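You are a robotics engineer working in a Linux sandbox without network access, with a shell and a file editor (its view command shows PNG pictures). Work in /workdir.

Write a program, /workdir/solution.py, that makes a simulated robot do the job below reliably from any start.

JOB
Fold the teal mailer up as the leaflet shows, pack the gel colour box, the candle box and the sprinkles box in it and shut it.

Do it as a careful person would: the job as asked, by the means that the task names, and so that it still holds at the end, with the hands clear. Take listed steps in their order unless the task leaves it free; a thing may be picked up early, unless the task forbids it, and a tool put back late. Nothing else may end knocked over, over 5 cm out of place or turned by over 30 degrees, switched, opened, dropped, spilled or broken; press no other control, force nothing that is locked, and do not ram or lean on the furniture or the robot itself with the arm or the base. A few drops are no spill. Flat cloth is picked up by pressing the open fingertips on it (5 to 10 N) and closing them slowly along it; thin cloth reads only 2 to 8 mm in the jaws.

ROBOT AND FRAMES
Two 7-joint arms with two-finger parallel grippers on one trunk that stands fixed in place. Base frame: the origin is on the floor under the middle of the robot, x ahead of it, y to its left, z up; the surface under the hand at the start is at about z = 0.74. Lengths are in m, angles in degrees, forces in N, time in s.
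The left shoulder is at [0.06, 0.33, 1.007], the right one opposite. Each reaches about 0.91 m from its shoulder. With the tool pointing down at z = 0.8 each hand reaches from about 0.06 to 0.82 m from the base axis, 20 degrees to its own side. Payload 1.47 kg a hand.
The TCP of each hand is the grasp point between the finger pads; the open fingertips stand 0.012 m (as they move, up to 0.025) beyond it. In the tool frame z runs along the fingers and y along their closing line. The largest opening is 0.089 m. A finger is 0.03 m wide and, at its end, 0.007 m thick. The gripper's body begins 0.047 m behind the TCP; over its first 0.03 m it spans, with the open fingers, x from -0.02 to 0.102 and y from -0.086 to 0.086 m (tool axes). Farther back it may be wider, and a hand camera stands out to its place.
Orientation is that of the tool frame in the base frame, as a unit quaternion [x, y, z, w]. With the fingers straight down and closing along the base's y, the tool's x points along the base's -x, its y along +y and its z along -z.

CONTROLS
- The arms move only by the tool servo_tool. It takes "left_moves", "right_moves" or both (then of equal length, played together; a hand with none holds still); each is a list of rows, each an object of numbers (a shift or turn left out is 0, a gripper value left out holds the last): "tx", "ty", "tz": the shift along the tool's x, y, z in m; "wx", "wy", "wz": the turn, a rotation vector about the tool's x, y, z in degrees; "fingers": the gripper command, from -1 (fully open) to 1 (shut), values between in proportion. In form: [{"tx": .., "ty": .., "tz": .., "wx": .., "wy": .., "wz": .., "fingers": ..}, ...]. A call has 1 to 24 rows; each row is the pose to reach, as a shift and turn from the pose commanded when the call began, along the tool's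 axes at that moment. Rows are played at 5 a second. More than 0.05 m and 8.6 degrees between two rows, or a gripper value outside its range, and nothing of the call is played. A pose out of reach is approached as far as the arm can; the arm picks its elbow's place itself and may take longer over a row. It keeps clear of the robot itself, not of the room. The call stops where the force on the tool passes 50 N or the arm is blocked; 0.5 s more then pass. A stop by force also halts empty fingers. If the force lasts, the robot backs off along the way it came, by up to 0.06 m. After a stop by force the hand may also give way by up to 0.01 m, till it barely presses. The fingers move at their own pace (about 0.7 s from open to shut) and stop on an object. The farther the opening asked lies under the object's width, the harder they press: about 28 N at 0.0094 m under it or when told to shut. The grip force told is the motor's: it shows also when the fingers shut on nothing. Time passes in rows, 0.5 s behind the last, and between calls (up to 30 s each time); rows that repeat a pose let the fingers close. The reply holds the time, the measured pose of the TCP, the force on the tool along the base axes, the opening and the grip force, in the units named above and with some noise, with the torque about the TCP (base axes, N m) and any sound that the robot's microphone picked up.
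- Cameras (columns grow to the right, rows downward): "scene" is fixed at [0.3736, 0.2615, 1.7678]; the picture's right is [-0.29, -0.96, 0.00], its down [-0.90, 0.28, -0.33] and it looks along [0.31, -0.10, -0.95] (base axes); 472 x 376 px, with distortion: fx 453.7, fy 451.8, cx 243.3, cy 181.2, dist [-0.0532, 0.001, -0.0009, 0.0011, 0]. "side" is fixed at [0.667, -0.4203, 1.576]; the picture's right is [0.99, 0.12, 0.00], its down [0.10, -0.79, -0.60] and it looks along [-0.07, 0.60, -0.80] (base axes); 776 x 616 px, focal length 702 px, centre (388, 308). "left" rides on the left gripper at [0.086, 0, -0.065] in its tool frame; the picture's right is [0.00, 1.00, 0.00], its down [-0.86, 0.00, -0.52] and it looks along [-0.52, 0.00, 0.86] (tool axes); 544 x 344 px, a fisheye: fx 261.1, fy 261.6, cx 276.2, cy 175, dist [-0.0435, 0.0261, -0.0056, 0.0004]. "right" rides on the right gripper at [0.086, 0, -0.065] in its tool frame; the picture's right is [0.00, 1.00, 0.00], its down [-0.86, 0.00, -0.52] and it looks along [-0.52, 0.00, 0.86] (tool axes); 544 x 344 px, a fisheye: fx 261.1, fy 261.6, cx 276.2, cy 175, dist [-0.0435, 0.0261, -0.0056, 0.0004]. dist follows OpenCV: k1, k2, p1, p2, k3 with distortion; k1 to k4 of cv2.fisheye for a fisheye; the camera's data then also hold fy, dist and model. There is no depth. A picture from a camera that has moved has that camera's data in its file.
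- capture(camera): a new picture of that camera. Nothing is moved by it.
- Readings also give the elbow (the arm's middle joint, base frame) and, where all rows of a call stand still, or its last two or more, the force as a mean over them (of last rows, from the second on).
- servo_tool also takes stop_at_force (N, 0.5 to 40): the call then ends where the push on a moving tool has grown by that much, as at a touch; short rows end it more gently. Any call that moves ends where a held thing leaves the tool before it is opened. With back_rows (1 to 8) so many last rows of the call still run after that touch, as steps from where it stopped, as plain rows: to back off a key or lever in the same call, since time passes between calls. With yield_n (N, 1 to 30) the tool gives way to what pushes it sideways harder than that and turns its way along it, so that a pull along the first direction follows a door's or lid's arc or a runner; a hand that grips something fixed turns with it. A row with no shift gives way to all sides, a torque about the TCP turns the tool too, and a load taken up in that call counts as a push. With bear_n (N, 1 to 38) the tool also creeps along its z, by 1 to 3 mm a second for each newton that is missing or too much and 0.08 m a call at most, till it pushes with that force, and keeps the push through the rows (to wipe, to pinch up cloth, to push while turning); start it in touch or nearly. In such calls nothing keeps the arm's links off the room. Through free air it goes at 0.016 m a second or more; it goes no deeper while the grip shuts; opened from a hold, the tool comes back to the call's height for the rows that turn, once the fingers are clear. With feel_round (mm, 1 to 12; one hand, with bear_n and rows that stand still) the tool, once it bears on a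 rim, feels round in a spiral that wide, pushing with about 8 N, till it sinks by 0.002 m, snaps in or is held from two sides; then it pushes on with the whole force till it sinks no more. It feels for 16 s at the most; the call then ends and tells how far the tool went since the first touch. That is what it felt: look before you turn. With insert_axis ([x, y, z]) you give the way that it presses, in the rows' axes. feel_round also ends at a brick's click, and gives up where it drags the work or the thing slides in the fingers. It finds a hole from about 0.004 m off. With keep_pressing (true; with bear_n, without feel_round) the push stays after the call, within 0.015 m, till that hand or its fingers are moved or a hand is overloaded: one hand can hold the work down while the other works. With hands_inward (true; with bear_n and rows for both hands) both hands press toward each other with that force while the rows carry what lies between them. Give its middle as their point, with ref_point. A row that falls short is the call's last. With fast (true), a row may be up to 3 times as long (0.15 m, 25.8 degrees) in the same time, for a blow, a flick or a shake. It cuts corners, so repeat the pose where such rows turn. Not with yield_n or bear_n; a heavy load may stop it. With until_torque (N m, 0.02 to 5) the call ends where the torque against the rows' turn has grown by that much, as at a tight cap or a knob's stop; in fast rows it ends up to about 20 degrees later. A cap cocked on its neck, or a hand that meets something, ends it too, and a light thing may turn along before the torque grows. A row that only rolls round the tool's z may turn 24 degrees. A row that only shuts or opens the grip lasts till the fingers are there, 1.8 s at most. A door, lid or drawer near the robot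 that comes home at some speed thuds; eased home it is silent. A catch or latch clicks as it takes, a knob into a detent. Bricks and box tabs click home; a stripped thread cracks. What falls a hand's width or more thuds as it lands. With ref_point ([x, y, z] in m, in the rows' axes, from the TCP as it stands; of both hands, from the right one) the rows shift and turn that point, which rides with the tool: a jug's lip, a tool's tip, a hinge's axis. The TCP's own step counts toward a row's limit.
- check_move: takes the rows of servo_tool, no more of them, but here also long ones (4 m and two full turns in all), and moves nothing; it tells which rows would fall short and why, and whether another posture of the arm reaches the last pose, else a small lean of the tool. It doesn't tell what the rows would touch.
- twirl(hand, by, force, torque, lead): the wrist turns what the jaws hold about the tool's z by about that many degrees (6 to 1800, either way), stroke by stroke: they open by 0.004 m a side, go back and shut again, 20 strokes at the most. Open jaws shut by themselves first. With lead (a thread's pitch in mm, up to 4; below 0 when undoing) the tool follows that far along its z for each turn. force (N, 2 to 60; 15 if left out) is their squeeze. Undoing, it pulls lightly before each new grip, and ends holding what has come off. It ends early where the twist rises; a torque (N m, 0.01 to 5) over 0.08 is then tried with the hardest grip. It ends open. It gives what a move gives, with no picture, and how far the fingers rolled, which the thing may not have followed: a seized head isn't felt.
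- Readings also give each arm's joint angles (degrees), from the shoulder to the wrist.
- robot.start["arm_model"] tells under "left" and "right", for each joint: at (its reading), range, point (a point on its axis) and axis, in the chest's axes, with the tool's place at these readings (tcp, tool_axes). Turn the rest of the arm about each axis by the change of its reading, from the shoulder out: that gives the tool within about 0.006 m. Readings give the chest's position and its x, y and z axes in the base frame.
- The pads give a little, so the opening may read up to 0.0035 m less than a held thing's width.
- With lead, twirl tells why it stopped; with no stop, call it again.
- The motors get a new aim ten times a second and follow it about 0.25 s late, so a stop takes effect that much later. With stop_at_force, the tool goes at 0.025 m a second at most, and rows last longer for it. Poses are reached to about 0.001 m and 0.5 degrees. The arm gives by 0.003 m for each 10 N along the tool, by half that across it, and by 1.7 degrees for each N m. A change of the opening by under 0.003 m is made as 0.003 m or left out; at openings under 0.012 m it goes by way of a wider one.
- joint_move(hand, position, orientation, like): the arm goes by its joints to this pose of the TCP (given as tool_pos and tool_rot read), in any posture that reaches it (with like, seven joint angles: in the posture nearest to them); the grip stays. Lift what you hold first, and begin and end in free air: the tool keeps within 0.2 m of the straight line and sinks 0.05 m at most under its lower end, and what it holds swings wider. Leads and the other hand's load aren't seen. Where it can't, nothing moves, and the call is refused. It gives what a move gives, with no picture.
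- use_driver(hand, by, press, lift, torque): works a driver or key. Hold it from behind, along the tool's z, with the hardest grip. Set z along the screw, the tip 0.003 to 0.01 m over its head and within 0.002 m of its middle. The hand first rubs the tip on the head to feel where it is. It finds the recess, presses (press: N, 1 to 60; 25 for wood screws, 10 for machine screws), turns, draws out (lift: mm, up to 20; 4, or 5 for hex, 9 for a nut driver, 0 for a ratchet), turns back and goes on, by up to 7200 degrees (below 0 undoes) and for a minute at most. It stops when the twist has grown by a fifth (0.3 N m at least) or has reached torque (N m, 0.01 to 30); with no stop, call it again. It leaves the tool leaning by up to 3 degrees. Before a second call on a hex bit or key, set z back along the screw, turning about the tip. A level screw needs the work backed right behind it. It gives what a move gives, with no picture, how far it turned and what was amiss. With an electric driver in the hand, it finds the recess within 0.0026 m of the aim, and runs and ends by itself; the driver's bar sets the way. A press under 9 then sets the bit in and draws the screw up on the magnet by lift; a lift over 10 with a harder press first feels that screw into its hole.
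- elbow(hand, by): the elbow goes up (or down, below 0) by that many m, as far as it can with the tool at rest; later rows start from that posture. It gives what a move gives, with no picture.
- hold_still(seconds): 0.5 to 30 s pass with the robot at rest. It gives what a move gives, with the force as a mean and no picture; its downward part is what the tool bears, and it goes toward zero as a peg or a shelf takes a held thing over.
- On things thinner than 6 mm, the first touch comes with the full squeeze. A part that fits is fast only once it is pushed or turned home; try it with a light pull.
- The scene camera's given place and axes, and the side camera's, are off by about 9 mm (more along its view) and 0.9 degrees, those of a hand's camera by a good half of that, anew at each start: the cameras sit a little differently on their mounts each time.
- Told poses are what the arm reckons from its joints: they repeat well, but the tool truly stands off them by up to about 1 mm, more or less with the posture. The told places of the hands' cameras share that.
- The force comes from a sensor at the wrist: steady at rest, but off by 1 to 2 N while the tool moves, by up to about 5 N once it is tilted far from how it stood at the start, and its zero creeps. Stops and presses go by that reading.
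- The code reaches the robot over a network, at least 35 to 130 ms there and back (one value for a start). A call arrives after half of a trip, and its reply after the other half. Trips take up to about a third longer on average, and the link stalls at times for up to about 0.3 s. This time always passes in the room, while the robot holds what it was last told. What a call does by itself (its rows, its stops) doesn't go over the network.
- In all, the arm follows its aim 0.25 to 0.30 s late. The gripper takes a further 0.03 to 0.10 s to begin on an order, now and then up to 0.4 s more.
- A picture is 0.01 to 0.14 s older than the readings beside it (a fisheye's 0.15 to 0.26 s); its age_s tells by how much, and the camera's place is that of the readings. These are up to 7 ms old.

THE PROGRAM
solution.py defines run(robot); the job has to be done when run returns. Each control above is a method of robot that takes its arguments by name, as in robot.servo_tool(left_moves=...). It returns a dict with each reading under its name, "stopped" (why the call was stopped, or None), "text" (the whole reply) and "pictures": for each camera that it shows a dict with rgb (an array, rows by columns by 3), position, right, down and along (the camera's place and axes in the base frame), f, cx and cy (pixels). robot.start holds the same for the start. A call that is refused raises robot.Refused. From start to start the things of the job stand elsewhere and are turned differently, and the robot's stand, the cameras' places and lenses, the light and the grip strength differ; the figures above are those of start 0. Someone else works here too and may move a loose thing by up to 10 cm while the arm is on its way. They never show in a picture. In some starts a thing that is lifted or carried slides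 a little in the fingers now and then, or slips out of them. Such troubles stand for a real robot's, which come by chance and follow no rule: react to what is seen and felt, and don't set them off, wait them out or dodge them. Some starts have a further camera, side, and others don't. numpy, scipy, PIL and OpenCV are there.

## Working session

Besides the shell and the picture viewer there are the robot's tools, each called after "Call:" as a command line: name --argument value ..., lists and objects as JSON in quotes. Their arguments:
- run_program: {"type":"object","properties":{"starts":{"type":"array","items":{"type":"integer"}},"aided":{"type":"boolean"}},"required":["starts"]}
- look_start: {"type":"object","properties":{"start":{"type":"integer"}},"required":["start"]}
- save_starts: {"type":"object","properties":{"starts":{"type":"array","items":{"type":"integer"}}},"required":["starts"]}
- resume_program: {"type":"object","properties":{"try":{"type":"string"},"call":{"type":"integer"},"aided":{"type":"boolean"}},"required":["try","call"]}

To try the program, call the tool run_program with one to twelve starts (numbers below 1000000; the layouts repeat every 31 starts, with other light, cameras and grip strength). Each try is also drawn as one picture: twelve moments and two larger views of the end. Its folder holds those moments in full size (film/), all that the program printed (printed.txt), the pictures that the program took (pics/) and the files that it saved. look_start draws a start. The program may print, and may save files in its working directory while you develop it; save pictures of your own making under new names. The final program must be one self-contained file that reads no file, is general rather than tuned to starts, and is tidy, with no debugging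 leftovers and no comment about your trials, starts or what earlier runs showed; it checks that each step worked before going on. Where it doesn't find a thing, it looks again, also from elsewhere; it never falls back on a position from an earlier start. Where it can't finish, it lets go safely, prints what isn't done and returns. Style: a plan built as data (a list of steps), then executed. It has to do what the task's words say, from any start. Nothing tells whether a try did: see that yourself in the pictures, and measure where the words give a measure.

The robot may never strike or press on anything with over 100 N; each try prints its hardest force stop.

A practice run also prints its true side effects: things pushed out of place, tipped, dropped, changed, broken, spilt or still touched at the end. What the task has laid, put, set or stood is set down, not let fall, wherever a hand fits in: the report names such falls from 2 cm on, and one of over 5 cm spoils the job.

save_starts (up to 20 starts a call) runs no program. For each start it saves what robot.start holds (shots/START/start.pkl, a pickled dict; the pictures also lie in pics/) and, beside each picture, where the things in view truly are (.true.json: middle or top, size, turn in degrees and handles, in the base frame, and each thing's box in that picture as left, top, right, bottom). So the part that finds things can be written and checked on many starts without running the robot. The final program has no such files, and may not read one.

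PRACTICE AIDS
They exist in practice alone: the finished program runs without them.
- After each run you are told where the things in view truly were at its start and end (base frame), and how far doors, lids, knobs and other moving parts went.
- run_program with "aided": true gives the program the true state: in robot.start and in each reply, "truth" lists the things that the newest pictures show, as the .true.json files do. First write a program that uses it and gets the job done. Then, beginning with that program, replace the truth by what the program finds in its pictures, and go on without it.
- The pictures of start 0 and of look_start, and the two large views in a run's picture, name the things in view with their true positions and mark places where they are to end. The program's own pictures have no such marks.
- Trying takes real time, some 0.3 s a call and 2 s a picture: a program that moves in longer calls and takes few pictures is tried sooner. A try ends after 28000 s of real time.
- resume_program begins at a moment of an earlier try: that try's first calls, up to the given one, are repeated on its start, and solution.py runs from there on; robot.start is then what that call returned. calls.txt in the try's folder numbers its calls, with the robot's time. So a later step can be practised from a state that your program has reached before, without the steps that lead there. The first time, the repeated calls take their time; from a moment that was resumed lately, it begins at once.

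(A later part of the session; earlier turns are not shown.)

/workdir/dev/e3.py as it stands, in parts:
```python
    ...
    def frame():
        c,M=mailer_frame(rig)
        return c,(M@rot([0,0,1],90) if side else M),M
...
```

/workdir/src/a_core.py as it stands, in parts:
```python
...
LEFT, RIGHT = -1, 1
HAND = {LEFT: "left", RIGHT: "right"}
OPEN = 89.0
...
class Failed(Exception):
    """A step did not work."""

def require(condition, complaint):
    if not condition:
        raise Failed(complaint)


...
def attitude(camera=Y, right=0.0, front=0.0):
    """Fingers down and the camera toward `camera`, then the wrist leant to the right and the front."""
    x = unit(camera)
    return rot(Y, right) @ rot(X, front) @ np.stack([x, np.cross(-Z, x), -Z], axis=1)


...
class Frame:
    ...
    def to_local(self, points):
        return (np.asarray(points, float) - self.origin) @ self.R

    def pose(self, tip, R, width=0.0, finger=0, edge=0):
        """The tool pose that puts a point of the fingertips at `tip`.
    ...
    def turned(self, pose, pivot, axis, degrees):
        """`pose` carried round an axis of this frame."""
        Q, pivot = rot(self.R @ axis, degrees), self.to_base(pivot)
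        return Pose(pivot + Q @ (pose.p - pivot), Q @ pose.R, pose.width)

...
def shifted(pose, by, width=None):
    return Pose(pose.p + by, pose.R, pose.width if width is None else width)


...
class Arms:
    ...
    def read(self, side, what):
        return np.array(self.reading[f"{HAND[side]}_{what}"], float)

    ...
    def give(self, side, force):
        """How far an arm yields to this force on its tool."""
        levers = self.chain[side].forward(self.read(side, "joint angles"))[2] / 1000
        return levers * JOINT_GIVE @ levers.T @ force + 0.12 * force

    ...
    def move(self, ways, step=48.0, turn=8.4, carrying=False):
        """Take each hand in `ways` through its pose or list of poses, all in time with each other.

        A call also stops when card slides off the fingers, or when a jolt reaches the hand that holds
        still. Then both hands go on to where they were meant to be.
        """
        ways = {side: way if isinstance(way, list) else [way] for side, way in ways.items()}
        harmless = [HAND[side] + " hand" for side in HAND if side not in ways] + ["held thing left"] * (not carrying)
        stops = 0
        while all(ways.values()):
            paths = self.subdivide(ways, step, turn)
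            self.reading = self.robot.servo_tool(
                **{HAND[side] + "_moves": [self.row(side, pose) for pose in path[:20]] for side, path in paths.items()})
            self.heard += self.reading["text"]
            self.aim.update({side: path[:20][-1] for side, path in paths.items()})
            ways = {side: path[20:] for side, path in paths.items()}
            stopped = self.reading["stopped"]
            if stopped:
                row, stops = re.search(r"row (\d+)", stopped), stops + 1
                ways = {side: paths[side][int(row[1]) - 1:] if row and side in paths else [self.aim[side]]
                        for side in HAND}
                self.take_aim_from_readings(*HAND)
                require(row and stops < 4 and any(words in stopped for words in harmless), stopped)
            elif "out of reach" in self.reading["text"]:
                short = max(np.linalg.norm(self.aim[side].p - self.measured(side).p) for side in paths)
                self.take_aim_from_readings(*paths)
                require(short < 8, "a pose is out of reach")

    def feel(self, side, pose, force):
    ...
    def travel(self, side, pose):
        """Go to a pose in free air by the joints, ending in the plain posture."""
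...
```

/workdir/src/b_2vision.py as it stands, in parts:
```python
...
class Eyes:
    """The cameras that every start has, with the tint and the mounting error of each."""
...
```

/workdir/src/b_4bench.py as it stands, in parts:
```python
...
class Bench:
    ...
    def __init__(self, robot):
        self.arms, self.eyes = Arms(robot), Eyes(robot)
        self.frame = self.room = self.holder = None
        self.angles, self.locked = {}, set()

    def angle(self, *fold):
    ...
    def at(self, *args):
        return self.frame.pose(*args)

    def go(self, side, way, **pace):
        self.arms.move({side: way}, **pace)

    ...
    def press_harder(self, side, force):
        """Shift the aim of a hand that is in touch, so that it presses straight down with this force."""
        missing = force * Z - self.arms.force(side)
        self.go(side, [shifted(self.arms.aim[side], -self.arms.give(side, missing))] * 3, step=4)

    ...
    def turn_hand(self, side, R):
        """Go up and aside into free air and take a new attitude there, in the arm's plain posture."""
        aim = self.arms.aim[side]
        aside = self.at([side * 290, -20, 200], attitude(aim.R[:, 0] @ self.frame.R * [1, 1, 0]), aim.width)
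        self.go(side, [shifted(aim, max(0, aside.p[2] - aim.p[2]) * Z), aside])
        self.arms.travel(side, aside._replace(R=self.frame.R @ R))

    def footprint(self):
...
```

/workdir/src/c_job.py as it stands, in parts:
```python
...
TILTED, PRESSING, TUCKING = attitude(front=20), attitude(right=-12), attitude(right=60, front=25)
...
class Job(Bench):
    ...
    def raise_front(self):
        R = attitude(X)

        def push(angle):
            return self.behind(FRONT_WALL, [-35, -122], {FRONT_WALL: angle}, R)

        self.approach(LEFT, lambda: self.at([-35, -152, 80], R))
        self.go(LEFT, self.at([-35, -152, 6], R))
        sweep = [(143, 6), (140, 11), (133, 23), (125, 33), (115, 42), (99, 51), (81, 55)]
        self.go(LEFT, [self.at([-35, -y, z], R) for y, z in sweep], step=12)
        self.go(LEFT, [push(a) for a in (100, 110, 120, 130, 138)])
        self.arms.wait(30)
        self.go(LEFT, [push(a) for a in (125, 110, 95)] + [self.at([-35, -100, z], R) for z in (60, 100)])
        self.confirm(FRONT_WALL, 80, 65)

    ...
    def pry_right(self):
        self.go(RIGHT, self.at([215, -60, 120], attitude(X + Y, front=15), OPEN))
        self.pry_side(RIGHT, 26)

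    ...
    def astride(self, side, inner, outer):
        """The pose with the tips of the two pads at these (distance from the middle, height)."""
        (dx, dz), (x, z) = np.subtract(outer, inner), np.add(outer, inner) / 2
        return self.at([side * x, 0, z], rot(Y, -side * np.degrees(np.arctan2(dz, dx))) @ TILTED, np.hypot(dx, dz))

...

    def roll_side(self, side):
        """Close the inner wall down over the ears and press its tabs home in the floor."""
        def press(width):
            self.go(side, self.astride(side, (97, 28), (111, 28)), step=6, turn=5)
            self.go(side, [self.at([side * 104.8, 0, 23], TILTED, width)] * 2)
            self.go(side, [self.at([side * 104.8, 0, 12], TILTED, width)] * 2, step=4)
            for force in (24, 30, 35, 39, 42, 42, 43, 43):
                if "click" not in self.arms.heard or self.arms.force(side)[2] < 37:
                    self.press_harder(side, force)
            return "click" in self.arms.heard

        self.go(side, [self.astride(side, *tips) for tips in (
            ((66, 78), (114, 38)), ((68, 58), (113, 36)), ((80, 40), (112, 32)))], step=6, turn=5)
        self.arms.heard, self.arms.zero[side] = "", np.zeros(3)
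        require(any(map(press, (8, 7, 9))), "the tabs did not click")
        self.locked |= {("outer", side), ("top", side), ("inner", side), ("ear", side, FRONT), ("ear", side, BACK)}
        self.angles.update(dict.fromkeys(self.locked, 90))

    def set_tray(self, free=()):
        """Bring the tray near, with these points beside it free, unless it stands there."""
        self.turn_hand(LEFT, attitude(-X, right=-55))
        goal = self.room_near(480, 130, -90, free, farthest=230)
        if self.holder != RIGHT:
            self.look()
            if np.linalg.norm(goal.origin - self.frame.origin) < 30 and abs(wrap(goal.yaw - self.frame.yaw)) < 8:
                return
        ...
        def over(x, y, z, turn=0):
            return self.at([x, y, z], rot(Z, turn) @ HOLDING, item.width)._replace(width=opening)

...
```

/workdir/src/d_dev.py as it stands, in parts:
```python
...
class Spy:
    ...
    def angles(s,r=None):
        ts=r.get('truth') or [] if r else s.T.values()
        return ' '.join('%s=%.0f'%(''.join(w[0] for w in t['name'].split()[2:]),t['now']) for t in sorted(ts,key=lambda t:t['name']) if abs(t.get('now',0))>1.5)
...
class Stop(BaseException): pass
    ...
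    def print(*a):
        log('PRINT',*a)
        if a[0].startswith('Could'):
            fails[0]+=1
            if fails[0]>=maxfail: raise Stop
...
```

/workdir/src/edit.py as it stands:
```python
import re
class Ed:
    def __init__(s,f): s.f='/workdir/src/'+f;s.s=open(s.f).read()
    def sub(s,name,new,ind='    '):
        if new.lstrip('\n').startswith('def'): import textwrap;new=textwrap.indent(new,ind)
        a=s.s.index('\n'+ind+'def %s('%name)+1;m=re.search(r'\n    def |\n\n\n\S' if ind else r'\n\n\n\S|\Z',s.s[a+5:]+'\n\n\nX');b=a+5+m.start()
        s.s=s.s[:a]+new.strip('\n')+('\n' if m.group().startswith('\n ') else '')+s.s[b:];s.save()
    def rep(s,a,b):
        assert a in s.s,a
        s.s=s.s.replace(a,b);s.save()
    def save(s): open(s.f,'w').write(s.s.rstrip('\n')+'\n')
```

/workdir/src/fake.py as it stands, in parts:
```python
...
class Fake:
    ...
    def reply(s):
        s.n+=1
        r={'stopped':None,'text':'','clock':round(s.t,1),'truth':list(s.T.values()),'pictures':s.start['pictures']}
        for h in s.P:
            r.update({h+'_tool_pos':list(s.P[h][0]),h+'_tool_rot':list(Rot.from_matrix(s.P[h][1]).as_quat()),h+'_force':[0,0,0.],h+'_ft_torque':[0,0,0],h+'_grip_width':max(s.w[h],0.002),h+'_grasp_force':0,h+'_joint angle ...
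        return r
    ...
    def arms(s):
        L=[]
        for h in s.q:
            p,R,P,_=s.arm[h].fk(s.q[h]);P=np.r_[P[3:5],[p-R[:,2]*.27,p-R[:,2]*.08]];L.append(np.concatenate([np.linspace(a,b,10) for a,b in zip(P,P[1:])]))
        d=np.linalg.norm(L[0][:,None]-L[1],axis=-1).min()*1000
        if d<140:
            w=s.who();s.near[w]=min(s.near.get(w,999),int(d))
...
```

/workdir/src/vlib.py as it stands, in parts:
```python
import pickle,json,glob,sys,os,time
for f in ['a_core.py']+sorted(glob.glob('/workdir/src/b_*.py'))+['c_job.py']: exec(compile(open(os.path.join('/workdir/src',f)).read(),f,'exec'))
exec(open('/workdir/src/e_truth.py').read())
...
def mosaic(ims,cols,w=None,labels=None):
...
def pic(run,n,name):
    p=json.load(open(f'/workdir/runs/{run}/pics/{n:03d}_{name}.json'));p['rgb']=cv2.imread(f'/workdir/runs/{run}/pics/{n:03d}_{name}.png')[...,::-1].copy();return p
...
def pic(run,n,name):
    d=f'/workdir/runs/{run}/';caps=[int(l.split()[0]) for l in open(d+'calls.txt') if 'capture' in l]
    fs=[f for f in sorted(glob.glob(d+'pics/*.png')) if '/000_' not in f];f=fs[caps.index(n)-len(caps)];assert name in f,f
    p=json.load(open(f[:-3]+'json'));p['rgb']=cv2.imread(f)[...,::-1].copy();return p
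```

Call:
resume_program --try "053_start1000" --call 184 --aided true

```text
start 1000: the program ran to its end; ended at 332 s after 9 calls; force stops 0; side effects: prize box is still touched; prize box left front ear is still touched; prize box left back ear is still touched; prize box right side is still touched; prize box right roll is still touched; prize box right inner is still touched; picture: runs/063_start1000/film.png
truly, at the start (base frame, m): teal mailer middle [0.562, 0.147, 0.741], turned -19.0 degrees; gel colour box middle [0.422, -0.238, 0.757], turned 86.0 degrees; teal mailer inside top [0.564, 0.151, 0.743], turned -19.0 degrees; candle box middle [0.605, -0.258, 0.757], turned 87.0 degrees; sprinkles box middle [0.513, -0.248, 0.758], turned 80.0 degrees; teal mailer left outer wall middle [0.428, 0.194, 0.741], turned to 0.0 degrees (shut 90.0, open 0.0); teal mailer left wall top middle [0.392, 0.206, 0.741], turned to 0.0 degrees (shut 90.0, open 0.0); teal mailer left inner wall middle [0.358, 0.218, 0.741], turned to 0.0 degrees (shut 90.0, open 0.0); teal mailer left front ear middle [0.403, 0.097, 0.741], turned to -0.0 degrees (shut 90.0, open 0.0); teal mailer left back ear middle [0.467, 0.285, 0.741], turned to 0.0 degrees (shut 90.0, open 0.0); black slate board middle [0.513, -0.248, 0.744], turned 84.0 degrees; teal mailer front wall middle [0.53, 0.053, 0.741], turned to 0.0 degrees (shut 90.0, open 0.0); teal mailer back wall middle [0.595, 0.243, 0.741], turned to -0.0 degrees (shut 90.0, open 0.0); teal mailer left lid wing middle [0.512, 0.377, 0.741], turned to 0.0 degrees (shut 90.0, open 0.0); teal mailer lid middle [0.627, 0.336, 0.741], turned to 0.0 degrees (shut 90.0, open 0.0); teal mailer right outer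 wall middle [0.697, 0.101, 0.741], turned to 0.0 degrees (shut 90.0, open 0.0)
truly, at the end (base frame, m): teal mailer middle [0.534, 0.208, 0.741], turned -103.0 degrees; gel colour box middle [0.422, -0.238, 0.757], turned 86.0 degrees; teal mailer inside top [0.538, 0.207, 0.743], turned -103.0 degrees; candle box middle [0.605, -0.258, 0.757], turned 87.0 degrees; sprinkles box middle [0.513, -0.248, 0.758], turned 80.0 degrees; teal mailer right inner wall middle [0.511, 0.109, 0.776], turned to 91.7 degrees (shut 90.0, open 0.0); teal mailer right outer wall middle [0.509, 0.103, 0.776], turned to 90.4 degrees (shut 90.0, open 0.0); teal mailer left front ear middle [0.523, 0.319, 0.774], turned to 89.2 degrees (shut 90.0, open 0.0); teal mailer right wall top middle [0.51, 0.106, 0.81], turned to 88.7 degrees (shut 90.0, open 0.0); teal mailer left back ear middle [0.594, 0.302, 0.775], turned to 89.2 degrees (shut 90.0, open 0.0); teal mailer right back ear middle [0.546, 0.097, 0.775], turned to 90.0 degrees (shut 90.0, open 0.0); teal mailer left outer wall middle [0.566, 0.347, 0.742], turned to 0.0 degrees (shut 90.0, open 0.0); teal mailer left wall top middle [0.574, 0.383, 0.742], turned to 0.9 degrees (shut 90.0, open 0.0); teal mailer left inner wall middle [0.582, 0.417, 0.753], turned to 19.5 degrees (shut 90.0, open 0.0); teal mailer front wall middle [0.47, 0.223, 0.775], turned to 91.1 degrees (shut 90.0, open 0.0); teal mailer back wall middle [0.599, 0.193, 0.776], turned to 89.0 degrees (shut 90.0, open 0.0)
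truly, parts that move: teal mailer left outer wall turns from 90 (shut) to 0 (open) degrees: 0 at the start, 0 to 0 on the way, 0 at the end; teal mailer left wall top turns from 90 (shut) to 0 (open) degrees: 0 at the start, 0 to 0.9 on the way, 0.9 at the end; teal mailer left inner wall turns from 90 (shut) to 0 (open) degrees: 0 at the start, 0 to 19.5 on the way, 19.5 at the end; teal mailer left front ear turns from 90 (shut) to 0 (open) degrees: -0 at the start, -0 to 89.8 on the way, 89.2 at the end; teal mailer left back ear turns from 90 (shut) to 0 (open) degrees: 0 at the start, 0 to 89.9 on the way, 89.2 at the end; teal mailer front wall turns from 90 (shut) to 0 (open) degrees: 0 at the start, 0 to 91.4 on the way, 91.1 at the end; teal mailer back wall turns from 90 (shut) to 0 (open) degrees: -0 at the start, -0 to 89.3 on the way, 89 at the end; teal mailer left lid wing turns from 90 (shut) to 0 (open) degrees: 0 at the start, 0 to 0 on the way, 0 at the end
down 90 53 124 [10. -4. 19.] w11.2 g 11.5 False
(24, None) 90 59 120 [-2.  2. 11.] w9.6 g 3.3 False
(24, 'lean', 1.5) 90 61 119 [-3.  3. 18.] w9.3 g 3.1 False
(28, 'lean', 1.5) 90 70 110 [-4.  3. 14.] w9.6 g 4.4 False
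(32, 'lean', 1.5) 90 81 100 [-5.  3. 26.] w10.5 g 5.4 True
(35, None) 90 87 93 [-4.  4. 31.] w10.5 g 5.7 False
(38, None) 90 89 92 [-2.  1. 35.] w10.5 g 5.3 False
```

```bash
cd /workdir/src; cat > /tmp/p.py <<'E'
from edit import Ed
e=Ed('a_core.py')
e.rep('''def require(condition''','''class OutOfReach(Failed):
    """The arm, in its present posture, fell short of a pose."""


def require(condition''')
e.rep('''                require(short < 8, "a pose is out of reach")
''','''                if short > 8:
                    raise OutOfReach("a pose is out of reach")
''')
e=Ed('b_4bench.py')
e.sub('press_harder','''def press_harder(self, side, force, lean=0):
    """Shift the aim of a hand that is in touch, so that it presses straight down with this force."""
    aim = shifted(self.arms.aim[side], -self.arms.give(side, force * Z - self.arms.force(side)))
    self.go(side, [self.frame.turned(aim, self.frame.to_local(aim.p), Y, lean)] * 3, step=4)
''')
e.rep('''        self.go(side, [shifted(aim, max(0, aside.p[2] - aim.p[2]) * Z), aside])
        self.arms.travel(side, aside._replace(R=self.frame.R @ R))
''','''        for way in ([shifted(aim, max(0, aside.p[2] - aim.p[2]) * Z), aside], aside):
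            with suppress(OutOfReach):
                self.go(side, way)
                break
        self.arms.travel(side, aside._replace(R=self.frame.R @ R))

    def straighten(self, side, pose):
        """Go to an upright pose in free air, and set the arm right if its wrist has flipped over."""
        with suppress(OutOfReach):
            self.go(side, pose)
        if self.arms.read(side, "joint angles")[5] < 0:
            self.turn_hand(side, self.frame.R.T @ pose.R)
            self.go(side, pose)
''')
e.rep('''        self.holder = None
        for side in sorted(HAND, key=lambda side: np.linalg.norm(self.arms.read(side, "force"))):
''','''        order = sorted(HAND, key=lambda side: (side == self.holder, np.linalg.norm(self.arms.read(side, "force"))))
        self.holder = None
        for side in order:
''')
e=Ed('c_job.py')
e.rep('''        self.go(RIGHT, self.at([215, -60, 120], attitude(X + Y, front=15), OPEN))''','''        self.straighten(RIGHT, self.at([215, -60, 120], attitude(X + Y, front=15), OPEN))''')
e.rep('''        R = attitude(X)
        self.go(RIGHT, [self.at(tip, R, OPEN) for tip in ([215, -20, 110], [108, 5, 110], [108, 5, 88])])
''','''        R = attitude(X, front=-2)
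        self.straighten(RIGHT, self.at([215, -20, 110], R, OPEN))
        self.go(RIGHT, [self.at([108, 5, z], R, OPEN) for z in (110, 88)])
''')
e.sub('roll_side','''def roll_side(self, side):
    """Close the inner wall down over the ears and press its tabs home in the floor.

    The pads keep the tabs over their slots, while the palm bears on the wall's top and rolls it inward.
    """
    def press(width):
        with suppress(Failed):
            self.go(side, self.astride(side, (97, 28), (111, 28)), step=6, turn=5)
            self.go(side, [self.at([side * 104.8, 0, 23], TILTED, width)] * 2)
            self.go(side, [self.at([side * 104.8, 0, 12], TILTED, width)] * 2, step=4)
            for force, lean in ((24, 0), (24, 1.5), (28, 1.5), (32, 1.5), (35, 0), (38, 0), (40, 0), (41, 0)):
                if "click" not in self.arms.heard or self.arms.force(side)[2] < 32:
                    self.press_harder(side, force, -side * lean)
        return "click" in self.arms.heard

    closing = [self.astride(side, *tips) for tips in (
        ((66, 78), (114, 38)), ((68, 58), (113, 36)), ((80, 40), (112, 32)))]
    self.go(side, closing, step=6, turn=5)
    self.arms.heard, self.arms.zero[side] = "", np.zeros(3)
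    if not any(map(press, (7.5, 6, 4))):
        self.go(side, closing[::-1], step=6, turn=5)
        raise Failed("the tabs did not click")
    self.locked |= {("outer", side), ("top", side), ("inner", side), ("ear", side, FRONT), ("ear", side, BACK)}
    self.angles.update(dict.fromkeys(self.locked, 90))
''')
E
PYTHONPATH=. python3 /tmp/p.py; awk 'length>120' a_core.py b_*.py c_job.py; ./mk ""; timeout 500 python3 fake.py 0 11 2>&1 | tail -5; python3 - <<'E'
exec(open('vlib.py').read())
ims=[];lab=[];run='053_start1007'
caps=[int(l.split()[0]) for l in open(f'/workdir/runs/{run}/calls.txt') if 'capture' in l][::3];print(caps[:12])
for n in [c for c in caps if 36<c<70][:3]:
    for i,c in enumerate(Eyes.CAMERAS): ims.append(pic(run,n+i,c)['rgb']);lab.append(f'{n+i}')
mosaic(ims,3,400,lab)
E
```

```text
 call 154 pull_walls_up5 ('r', 7, [50, 59, -3, 30, 5, 92, 152])
0 t 497  485,315,-97 535,310,-103 535,310,-103 535,310,-103 
 call 99 pull_walls_up5 ('l', 0, [-16, 12, 12, 144, -5, 17, 176])
11 t 496  485,245,-93 535,240,-103 535,240,-103 535,240,-103 
[3, 8, 13, 19, 24, 34, 40, 44, 60, 64, 81, 90]
```

View /workdir/v/a.png

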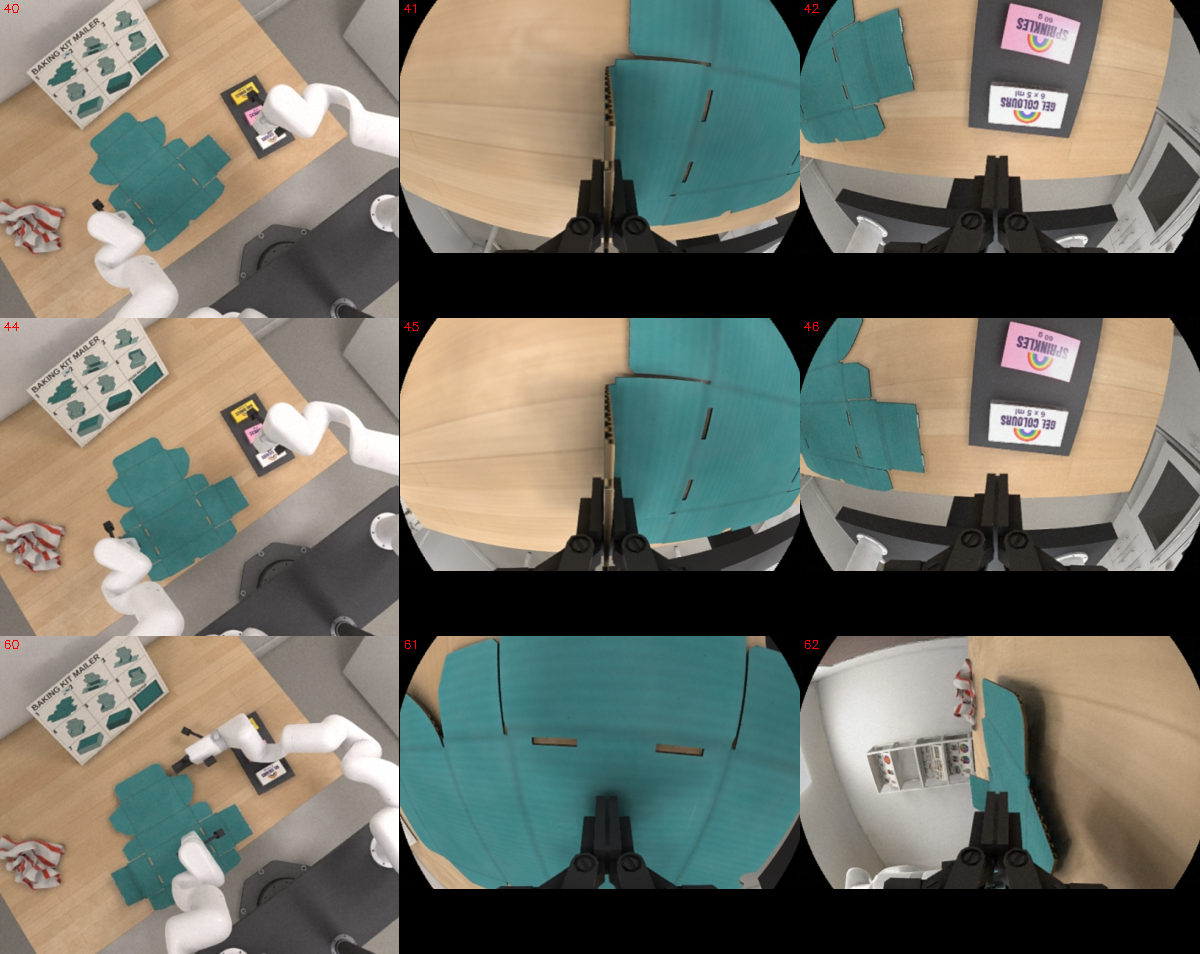

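```bash
cd /workdir/src; sed -i "s/'text':'',/'text':'click',/" fake.py; ./mk ""; timeout 500 python3 fake.py 0 11 2>&1 | tail -5
```

```text
0 t 573  485,315,-97 535,310,-103 555,140,-97 450,230,-90 480,150,-90 
 call 99 pull_walls_up5 ('l', 0, [-16, 12, 12, 144, -5, 17, 176])
11 t 571  485,245,-93 535,240,-103 555,120,-97 480,180,-90 480,130,-90 
```

Call:
run_program --starts '[1000,1003,1006,81,60,46,70,1001,1012,1013,1014,1015]' --aided true

```text
start 1000: the program ran to its end; ended at 659 s after 411 calls; force stops 0; side effects: none; picture: runs/064_start1000/film.png
truly, at the start (base frame, m): teal mailer middle [0.562, 0.147, 0.741], turned -19.0 degrees; gel colour box middle [0.422, -0.238, 0.757], turned 86.0 degrees; teal mailer inside top [0.564, 0.151, 0.743], turned -19.0 degrees; candle box middle [0.605, -0.258, 0.757], turned 87.0 degrees; sprinkles box middle [0.513, -0.248, 0.758], turned 80.0 degrees; teal mailer left outer wall middle [0.428, 0.194, 0.741], turned to 0.0 degrees (shut 90.0, open 0.0); teal mailer left wall top middle [0.392, 0.206, 0.741], turned to 0.0 degrees (shut 90.0, open 0.0); teal mailer left inner wall middle [0.358, 0.218, 0.741], turned to 0.0 degrees (shut 90.0, open 0.0); teal mailer left front ear middle [0.403, 0.097, 0.741], turned to -0.0 degrees (shut 90.0, open 0.0); teal mailer left back ear middle [0.467, 0.285, 0.741], turned to 0.0 degrees (shut 90.0, open 0.0); black slate board middle [0.513, -0.248, 0.744], turned 84.0 degrees; teal mailer front wall middle [0.53, 0.053, 0.741], turned to 0.0 degrees (shut 90.0, open 0.0); teal mailer back wall middle [0.595, 0.243, 0.741], turned to -0.0 degrees (shut 90.0, open 0.0); teal mailer left lid wing middle [0.512, 0.377, 0.741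], turned to 0.0 degrees (shut 90.0, open 0.0); teal mailer lid middle [0.627, 0.336, 0.741], turned to 0.0 degrees (shut 90.0, open 0.0); teal mailer right outer wall middle [0.697, 0.101, 0.741], turned to 0.0 degrees (shut 90.0, open 0.0)
truly, at the end (base frame, m): teal mailer middle [0.479, 0.135, 0.741], turned -91.0 degrees; gel colour box middle [0.483, 0.196, 0.752], turned 178.0 degrees; teal mailer inside top [0.483, 0.135, 0.743], turned -91.0 degrees; candle box middle [0.48, 0.07, 0.752], turned 178.0 degrees; sprinkles box middle [0.48, 0.133, 0.753], turned 179.0 degrees; teal mailer left wall top middle [0.481, 0.24, 0.81], turned to 86.1 degrees (shut 90.0, open 0.0); teal mailer left outer wall middle [0.481, 0.243, 0.776], turned to 89.6 degrees (shut 90.0, open 0.0); teal mailer left inner wall middle [0.481, 0.236, 0.776], turned to 93.3 degrees (shut 90.0, open 0.0); teal mailer left lid wing middle [0.481, 0.232, 0.782], turned to 89.4 degrees (shut 90.0, open 0.0); teal mailer left back ear middle [0.517, 0.239, 0.774], turned to 89.6 degrees (shut 90.0, open 0.0); teal mailer left front ear middle [0.444, 0.241, 0.775], turned to 89.6 degrees (shut 90.0, open 0.0); teal mailer lid middle [0.479, 0.135, 0.807], turned to 90.8 degrees (shut 90.0, open 0.0); teal mailer back wall middle [0.545, 0.133, 0.776], turned to 91.1 degrees (shut 90.0, open 0.0); teal mailer tuck flap middle [0.415, 0.136, 0.775], turned to 88.9 degrees (shut 90.0, open 0.0); teal mailer right wall top middle [0.476, 0.03, 0.81], turned to 85.6 degrees (shut 90.0, open 0.0); teal mailer front wall middle [0.412, 0.136, 0.775], turned to 89.2 degrees (shut 90.0, open 0.0)
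truly, parts that move: teal mailer left outer wall turns from 90 (shut) to 0 (open) degrees: 0 at the start, 0 to 90.4 on the way, 89.6 at the end; teal mailer left wall top turns from 90 (shut) to 0 (open) degrees: 0 at the start, -3 to 88.2 on the way, 86.1 at the end; teal mailer left inner wall turns from 90 (shut) to 0 (open) degrees: 0 at the start, 0 to 134.8 on the way, 93.3 at the end; teal mailer left front ear turns from 90 (shut) to 0 (open) degrees: -0 at the start, -1.9 to 155.7 on the way, 89.6 at the end; teal mailer left back ear turns from 90 (shut) to 0 (open) degrees: 0 at the start, 0 to 156.7 on the way, 89.6 at the end; teal mailer front wall turns from 90 (shut) to 0 (open) degrees: 0 at the start, 0 to 135.1 on the way, 89.2 at the end; teal mailer back wall turns from 90 (shut) to 0 (open) degrees: -0 at the start, -1.6 to 126.1 on the way, 91.1 at the end; teal mailer left lid wing turns from 90 (shut) to 0 (open) degrees: 0 at the start, -0.1 to 151 on the way, 89.4 at the end

start 1003: the program ran to its end; ended at 702 s after 430 calls; force stops 1, the hardest at 50 N; side effects: none; picture: runs/064_start1003/film.png
truly, at the start (base frame, m): teal mailer middle [0.522, 0.248, 0.741], turned -61.0 degrees; gel colour box middle [0.476, -0.267, 0.757], turned -175.0 degrees; teal mailer inside top [0.525, 0.25, 0.743], turned -61.0 degrees; candle box middle [0.466, -0.083, 0.757], turned -174.0 degrees; sprinkles box middle [0.471, -0.175, 0.758], turned 179.0 degrees; teal mailer front wall middle [0.434, 0.2, 0.741], turned to 0.0 degrees (shut 90.0, open 0.0); black slate board middle [0.471, -0.175, 0.744], turned -177.0 degrees; teal mailer left front ear middle [0.37, 0.318, 0.741], turned to -0.0 degrees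 (shut 90.0, open 0.0); teal mailer right front ear middle [0.5, 0.082, 0.741], turned to -0.0 degrees (shut 90.0, open 0.0); teal mailer left outer wall middle [0.453, 0.373, 0.741], turned to 0.0 degrees (shut 90.0, open 0.0); teal mailer right outer wall middle [0.591, 0.124, 0.741], turned to 0.0 degrees (shut 90.0, open 0.0); teal mailer back wall middle [0.61, 0.297, 0.741], turned to -0.0 degrees (shut 90.0, open 0.0); teal mailer left wall top middle [0.435, 0.406, 0.741], turned to 0.0 degrees (shut 90.0, open 0.0); teal mailer right wall top middle [0.609, 0.091, 0.741], turned to 0.0 degrees (shut 90.0, open 0.0); teal mailer left back ear middle [0.543, 0.414, 0.741], turned to 0.0 degrees (shut 90.0, open 0.0); teal mailer right back ear middle [0.674, 0.178, 0.741], turned to 0.0 degrees (shut 90.0, open 0.0)
truly, at the end (base frame, m): teal mailer middle [0.482, 0.13, 0.741], turned -92.0 degrees; gel colour box middle [0.483, 0.187, 0.752], turned -1.0 degrees; teal mailer inside top [0.486, 0.13, 0.743], turned -92.0 degrees; candle box middle [0.483, 0.063, 0.752], turned 179.0 degrees; sprinkles box middle [0.485, 0.124, 0.753], turned 179.0 degrees; teal mailer left wall top middle [0.485, 0.235, 0.81], turned to 87.6 degrees (shut 90.0, open 0.0); teal mailer left outer wall middle [0.485, 0.238, 0.776], turned to 89.6 degrees (shut 90.0, open 0.0); teal mailer left inner wall middle [0.485, 0.231, 0.776], turned to 91.8 degrees (shut 90.0, open 0.0); teal mailer left lid wing middle [0.485, 0.227, 0.782], turned to 89.2 degrees (shut 90.0, open 0.0); teal mailer left back ear middle [0.521, 0.234, 0.774], turned to 89.6 degrees (shut 90.0, open 0.0); teal mailer left front ear middle [0.448, 0.236, 0.775], turned to 89.6 degrees (shut 90.0, open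 0.0); teal mailer lid middle [0.482, 0.13, 0.807], turned to 90.7 degrees (shut 90.0, open 0.0); black slate board middle [0.471, -0.175, 0.744], turned -177.0 degrees; teal mailer back wall middle [0.548, 0.128, 0.776], turned to 91.1 degrees (shut 90.0, open 0.0); teal mailer tuck flap middle [0.418, 0.131, 0.775], turned to 88.9 degrees (shut 90.0, open 0.0); teal mailer front wall middle [0.415, 0.131, 0.775], turned to 89.2 degrees (shut 90.0, open 0.0)
truly, parts that move: teal mailer front wall turns from 90 (shut) to 0 (open) degrees: 0 at the start, 0 to 135.2 on the way, 89.2 at the end; teal mailer left front ear turns from 90 (shut) to 0 (open) degrees: -0 at the start, -2 to 156.5 on the way, 89.6 at the end; teal mailer right front ear turns from 90 (shut) to 0 (open) degrees: -0 at the start, -2 to 160.3 on the way, 89.6 at the end; teal mailer left outer wall turns from 90 (shut) to 0 (open) degrees: 0 at the start, 0 to 90.4 on the way, 89.6 at the end; teal mailer right outer wall turns from 90 (shut) to 0 (open) degrees: 0 at the start, -0.3 to 90.5 on the way, 89.8 at the end; teal mailer back wall turns from 90 (shut) to 0 (open) degrees: -0 at the start, -1.6 to 121.1 on the way, 91.1 at the end; teal mailer left wall top turns from 90 (shut) to 0 (open) degrees: 0 at the start, -1.1 to 89.6 on the way, 87.6 at the end; teal mailer right wall top turns from 90 (shut) to 0 (open) degrees: 0 at the start, 0 to 79.7 on the way, 74.2 at the end

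start 1006: the program ran to its end; ended at 665 s after 422 calls; force stops 0; side effects: none; picture: runs/064_start1006/film.png
truly, at the start (base frame, m): teal mailer middle [0.506, 0.13, 0.741], turned -87.0 degrees; gel colour box middle [0.45, -0.386, 0.757], turned 148.0 degrees; teal mailer inside top [0.51, 0.13, 0.743], turned -87.0 degrees; candle box middle [0.552, -0.233, 0.757], turned 149.0 degrees; sprinkles box middle [0.501, -0.31, 0.758], turned 142.0 degrees; teal mailer front wall middle [0.406, 0.124, 0.741], turned to 0.0 degrees (shut 90.0, open 0.0); teal mailer right front ear middle [0.415, -0.011, 0.741], turned to -0.0 degrees (shut 90.0, open 0.0); teal mailer right outer wall middle [0.515, -0.012, 0.741], turned to 0.0 degrees (shut 90.0, open 0.0); black slate board middle [0.501, -0.31, 0.744], turned 146.0 degrees; teal mailer right wall top middle [0.517, -0.049, 0.741], turned to 0.0 degrees (shut 90.0, open 0.0); teal mailer right inner wall middle [0.519, -0.086, 0.741], turned to 0.0 degrees (shut 90.0, open 0.0); teal mailer back wall middle [0.607, 0.136, 0.741], turned to -0.0 degrees (shut 90.0, open 0.0); teal mailer right back ear middle [0.613, 0.001, 0.741], turned to 0.0 degrees (shut 90.0, open 0.0); teal mailer left front ear middle [0.399, 0.259, 0.741], turned to -0.0 degrees (shut 90.0, open 0.0); teal mailer left outer wall middle [0.498, 0.272, 0.741], turned to 0.0 degrees (shut 90.0, open 0.0); teal mailer left wall top middle [0.495, 0.31, 0.741], turned to 0.0 degrees (shut 90.0, open 0.0)
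truly, at the end (base frame, m): teal mailer middle [0.478, 0.133, 0.741], turned -90.0 degrees; gel colour box middle [0.481, 0.196, 0.752], turned 178.0 degrees; teal mailer inside top [0.482, 0.133, 0.743], turned -90.0 degrees; candle box middle [0.479, 0.07, 0.752], turned 179.0 degrees; sprinkles box middle [0.477, 0.132, 0.753], turned 180.0 degrees; teal mailer left wall top middle [0.478, 0.238, 0.809], turned to 90.6 degrees (shut 90.0, open 0.0); teal mailer left outer wall middle [0.478, 0.242, 0.776], turned to 89.6 degrees (shut 90.0, open 0.0); teal mailer left inner wall middle [0.478, 0.234, 0.776], turned to 88.8 degrees (shut 90.0, open 0.0); teal mailer left lid wing middle [0.478, 0.23, 0.782], turned to 90.4 degrees (shut 90.0, open 0.0); teal mailer left back ear middle [0.514, 0.238, 0.774], turned to 89.6 degrees (shut 90.0, open 0.0); teal mailer left front ear middle [0.441, 0.238, 0.775], turned to 89.6 degrees (shut 90.0, open 0.0); teal mailer lid middle [0.478, 0.133, 0.807], turned to 90.8 degrees (shut 90.0, open 0.0); teal mailer back wall middle [0.543, 0.133, 0.776], turned to 91.1 degrees (shut 90.0, open 0.0); teal mailer tuck flap middle [0.414, 0.133, 0.774], turned to 88.8 degrees (shut 90.0, open 0.0); teal mailer front wall middle [0.411, 0.133, 0.775], turned to 89.2 degrees (shut 90.0, open 0.0); teal mailer right wall top middle [0.477, 0.028, 0.81], turned to 84.5 degrees (shut 90.0, open 0.0)
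truly, parts that move: teal mailer front wall turns from 90 (shut) to 0 (open) degrees: 0 at the start, 0 to 135.1 on the way, 89.2 at the end; teal mailer right front ear turns from 90 (shut) to 0 (open) degrees: -0 at the start, -1.5 to 161 on the way, 89.6 at the end; teal mailer right outer wall turns from 90 (shut) to 0 (open) degrees: 0 at the start, -0.5 to 90.4 on the way, 89.6 at the end; teal mailer right wall top turns from 90 (shut) to 0 (open) degrees: 0 at the start, 0 to 88.5 on the way, 84.5 at the end; teal mailer right inner wall turns from 90 (shut) to 0 (open) degrees: 0 at the start, 0 to 132 on the way, 94.9 at the end; teal mailer back wall turns from 90 (shut) to 0 (open) degrees: -0 at the start, -1.6 to 127.6 on the way, 91.1 at the end; teal mailer right back ear turns from 90 (shut) to 0 (open) degrees: 0 at the start, 0 to 158.5 on the way, 89.6 at the end; teal mailer left front ear turns from 90 (shut) to 0 (open) degrees: -0 at the start, -1.5 to 156.4 on the way, 89.6 at the end

start 81: the program ran to its end; ended at 676 s after 414 calls; force stops 0; side effects: none; picture: runs/064_start81/film.png
truly, at the start (base frame, m): teal mailer middle [0.575, 0.068, 0.741], turned 22.0 degrees; gel colour box middle [0.417, -0.253, 0.757], turned 79.0 degrees; teal mailer inside top [0.573, 0.072, 0.743], turned 22.0 degrees; candle box middle [0.597, -0.293, 0.757], turned 80.0 degrees; sprinkles box middle [0.507, -0.273, 0.758], turned 73.0 degrees; teal mailer left back ear middle [0.412, 0.111, 0.741], turned to 0.0 degrees (shut 90.0, open 0.0); teal mailer left outer wall middle [0.442, 0.016, 0.741], turned to 0.0 degrees (shut 90.0, open 0.0); teal mailer back wall middle [0.537, 0.162, 0.741], turned to -0.0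 degrees (shut 90.0, open 0.0); teal mailer left lid wing middle [0.387, 0.209, 0.741], turned to 0.0 degrees (shut 90.0, open 0.0); teal mailer left wall top middle [0.407, 0.002, 0.741], turned to 0.0 degrees (shut 90.0, open 0.0); teal mailer left inner wall middle [0.373, -0.012, 0.741], turned to 0.0 degrees (shut 90.0, open 0.0); teal mailer lid middle [0.501, 0.253, 0.741], turned to 0.0 degrees (shut 90.0, open 0.0); black slate board middle [0.507, -0.273, 0.744], turned 77.0 degrees; teal mailer left front ear middle [0.486, -0.074, 0.741], turned to -0.0 degrees (shut 90.0, open 0.0); teal mailer front wall middle [0.611, -0.025, 0.741], turned to 0.0 degrees (shut 90.0, open 0.0); teal mailer tuck flap middle [0.466, 0.342, 0.741], turned to -0.0 degrees (shut 90.0, open 0.0)
truly, at the end (base frame, m): teal mailer middle [0.482, 0.131, 0.741], turned -91.0 degrees; gel colour box middle [0.486, 0.189, 0.752], turned 179.0 degrees; teal mailer inside top [0.486, 0.13, 0.743], turned -91.0 degrees; candle box middle [0.484, 0.068, 0.752], turned -179.0 degrees; sprinkles box middle [0.482, 0.127, 0.753], turned 179.0 degrees; teal mailer left wall top middle [0.483, 0.236, 0.81], turned to 86.6 degrees (shut 90.0, open 0.0); teal mailer left outer wall middle [0.483, 0.239, 0.776], turned to 89.6 degrees (shut 90.0, open 0.0); teal mailer left inner wall middle [0.483, 0.232, 0.776], turned to 92.8 degrees (shut 90.0, open 0.0); teal mailer left lid wing middle [0.483, 0.228, 0.782], turned to 89.1 degrees (shut 90.0, open 0.0); teal mailer left front ear middle [0.446, 0.236, 0.775], turned to 89.6 degrees (shut 90.0, open 0.0); teal mailer left back ear middle [0.519, 0.235, 0.774], turned to 89.6 degrees (shut 90.0, open 0.0); teal mailer lid middle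 [0.482, 0.131, 0.808], turned to 90.6 degrees (shut 90.0, open 0.0); teal mailer tuck flap middle [0.418, 0.131, 0.775], turned to 89.1 degrees (shut 90.0, open 0.0); teal mailer back wall middle [0.548, 0.13, 0.776], turned to 91.1 degrees (shut 90.0, open 0.0); teal mailer front wall middle [0.415, 0.131, 0.775], turned to 89.2 degrees (shut 90.0, open 0.0); teal mailer right wall top middle [0.48, 0.025, 0.81], turned to 83.1 degrees (shut 90.0, open 0.0)
truly, parts that move: teal mailer left back ear turns from 90 (shut) to 0 (open) degrees: 0 at the start, -1.4 to 158 on the way, 89.6 at the end; teal mailer left outer wall turns from 90 (shut) to 0 (open) degrees: 0 at the start, 0 to 90.4 on the way, 89.6 at the end; teal mailer back wall turns from 90 (shut) to 0 (open) degrees: -0 at the start, -1.6 to 126.2 on the way, 91.1 at the end; teal mailer left lid wing turns from 90 (shut) to 0 (open) degrees: 0 at the start, 0 to 148.3 on the way, 89.1 at the end; teal mailer left wall top turns from 90 (shut) to 0 (open) degrees: 0 at the start, -0.6 to 88.4 on the way, 86.6 at the end; teal mailer left inner wall turns from 90 (shut) to 0 (open) degrees: 0 at the start, 0 to 131.3 on the way, 92.8 at the end; teal mailer lid turns from 90 (shut) to 0 (open) degrees: 0 at the start, -24.9 to 90.9 on the way, 90.6 at the end; teal mailer left front ear turns from 90 (shut) to 0 (open) degrees: -0 at the start, -1.9 to 155.4 on the way, 89.6 at the end

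start 60: the program ran to its end; ended at 681 s after 423 calls; force stops 0; side effects: none; picture: runs/064_start60/film.png
truly, at the start (base frame, m): teal mailer middle [0.455, 0.22, 0.741], turned -79.0 degrees; gel colour box middle [0.572, -0.22, 0.757], turned -92.0 degrees; teal mailer inside top [0.459, 0.221, 0.743], turned -79.0 degrees; candle box middle [0.388, -0.207, 0.757], turned -91.0 degrees; sprinkles box middle [0.48, -0.213, 0.758], turned -98.0 degrees; black slate board middle [0.48, -0.213, 0.744], turned -94.0 degrees; teal mailer right front ear middle [0.382, 0.069, 0.741], turned to -0.0 degrees (shut 90.0, open 0.0); teal mailer front wall middle [0.356, 0.202, 0.741], turned to 0.0 degrees (shut 90.0, open 0.0); teal mailer right outer wall middle [0.481, 0.08, 0.741], turned to 0.0 degrees (shut 90.0, open 0.0); teal mailer right wall top middle [0.488, 0.043, 0.741], turned to 0.0 degrees (shut 90.0, open 0.0); teal mailer right inner wall middle [0.494, 0.007, 0.741], turned to 0.0 degrees (shut 90.0, open 0.0); teal mailer left front ear middle [0.333, 0.335, 0.741], turned to -0.0 degrees (shut 90.0, open 0.0); teal mailer right back ear middle [0.577, 0.105, 0.741], turned to 0.0 degrees (shut 90.0, open 0.0); teal mailer back wall middle [0.554, 0.238, 0.741], turned to -0.0 degrees (shut 90.0, open 0.0); teal mailer left outer wall middle [0.429, 0.36, 0.741], turned to 0.0 degrees (shut 90.0, open 0.0); teal mailer left wall top middle [0.422, 0.397, 0.741], turned to 0.0 degrees (shut 90.0, open 0.0)
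truly, at the end (base frame, m): teal mailer middle [0.478, 0.128, 0.741], turned -88.0 degrees; gel colour box middle [0.475, 0.188, 0.752], turned 1.0 degrees; teal mailer inside top [0.482, 0.128, 0.743], turned -88.0 degrees; candle box middle [0.483, 0.064, 0.752], turned 2.0 degrees; sprinkles box middle [0.481, 0.125, 0.753], turned 1.0 degrees; teal mailer left wall top middle [0.475, 0.233, 0.81], turned to 86.2 degrees (shut 90.0, open 0.0); teal mailer left outer wall middle [0.475, 0.236, 0.776], turned to 89.6 degrees (shut 90.0, open 0.0); teal mailer left inner wall middle [0.475, 0.229, 0.776], turned to 93.2 degrees (shut 90.0, open 0.0); teal mailer left lid wing middle [0.475, 0.225, 0.782], turned to 89.3 degrees (shut 90.0, open 0.0); teal mailer left back ear middle [0.511, 0.234, 0.774], turned to 89.6 degrees (shut 90.0, open 0.0); teal mailer left front ear middle [0.438, 0.232, 0.775], turned to 89.6 degrees (shut 90.0, open 0.0); teal mailer lid middle [0.478, 0.128, 0.807], turned to 90.9 degrees (shut 90.0, open 0.0); black slate board middle [0.48, -0.213, 0.744], turned -94.0 degrees; teal mailer back wall middle [0.543, 0.13, 0.776], turned to 91.1 degrees (shut 90.0, open 0.0); teal mailer tuck flap middle [0.414, 0.126, 0.774], turned to 88.8 degrees (shut 90.0, open 0.0); teal mailer front wall middle [0.411, 0.126, 0.775], turned to 89.2 degrees (shut 90.0, open 0.0)
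truly, parts that move: teal mailer right front ear turns from 90 (shut) to 0 (open) degrees: -0 at the start, -1.3 to 159.5 on the way, 89.6 at the end; teal mailer front wall turns from 90 (shut) to 0 (open) degrees: 0 at the start, 0 to 134.8 on the way, 89.2 at the end; teal mailer right outer wall turns from 90 (shut) to 0 (open) degrees: 0 at the start, -0.5 to 90.4 on the way, 89.8 at the end; teal mailer right wall top turns from 90 (shut) to 0 (open) degrees: 0 at the start, 0 to 79.7 on the way, 74.9 at the end; teal mailer right inner wall turns from 90 (shut) to 0 (open) degrees: 0 at the start, 0 to 134.2 on the way, 104.3 at the end; teal mailer left front ear turns from 90 (shut) to 0 (open) degrees: -0 at the start, -1.3 to 155.5 on the way, 89.6 at the end; teal mailer right back ear turns from 90 (shut) to 0 (open) degrees: 0 at the start, 0 to 158 on the way, 89.6 at the end; teal mailer back wall turns from 90 (shut) to 0 (open) degrees: -0 at the start, -1.6 to 124.6 on the way, 91.1 at the end

start 46: the program ran to its end; ended at 661 s after 418 calls; force stops 0; side effects: none; picture: runs/064_start46/film.png
truly, at the start (base frame, m): teal mailer middle [0.56, 0.254, 0.741], turned -84.0 degrees; gel colour box middle [0.509, -0.162, 0.757], turned 85.0 degrees; teal mailer inside top [0.564, 0.254, 0.743], turned -84.0 degrees; candle box middle [0.691, -0.184, 0.757], turned 86.0 degrees; sprinkles box middle [0.6, -0.173, 0.758], turned 79.0 degrees; black slate board middle [0.6, -0.173, 0.744], turned 83.0 degrees; teal mailer right front ear middle [0.475, 0.109, 0.741], turned to -0.0 degrees (shut 90.0, open 0.0); teal mailer front wall middle [0.46, 0.244, 0.741], turned to 0.0 degrees (shut 90.0, open 0.0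); teal mailer right outer wall middle [0.575, 0.112, 0.741], turned to 0.0 degrees (shut 90.0, open 0.0); teal mailer right inner wall middle [0.582, 0.038, 0.741], turned to 0.0 degrees (shut 90.0, open 0.0); teal mailer right wall top middle [0.578, 0.075, 0.741], turned to 0.0 degrees (shut 90.0, open 0.0); teal mailer left front ear middle [0.447, 0.378, 0.741], turned to -0.0 degrees (shut 90.0, open 0.0); teal mailer right back ear middle [0.673, 0.13, 0.741], turned to 0.0 degrees (shut 90.0, open 0.0); teal mailer back wall middle [0.66, 0.264, 0.741], turned to -0.0 degrees (shut 90.0, open 0.0); teal mailer left outer wall middle [0.545, 0.396, 0.741], turned to 0.0 degrees (shut 90.0, open 0.0); teal mailer left wall top middle [0.541, 0.433, 0.741], turned to 0.0 degrees (shut 90.0, open 0.0)
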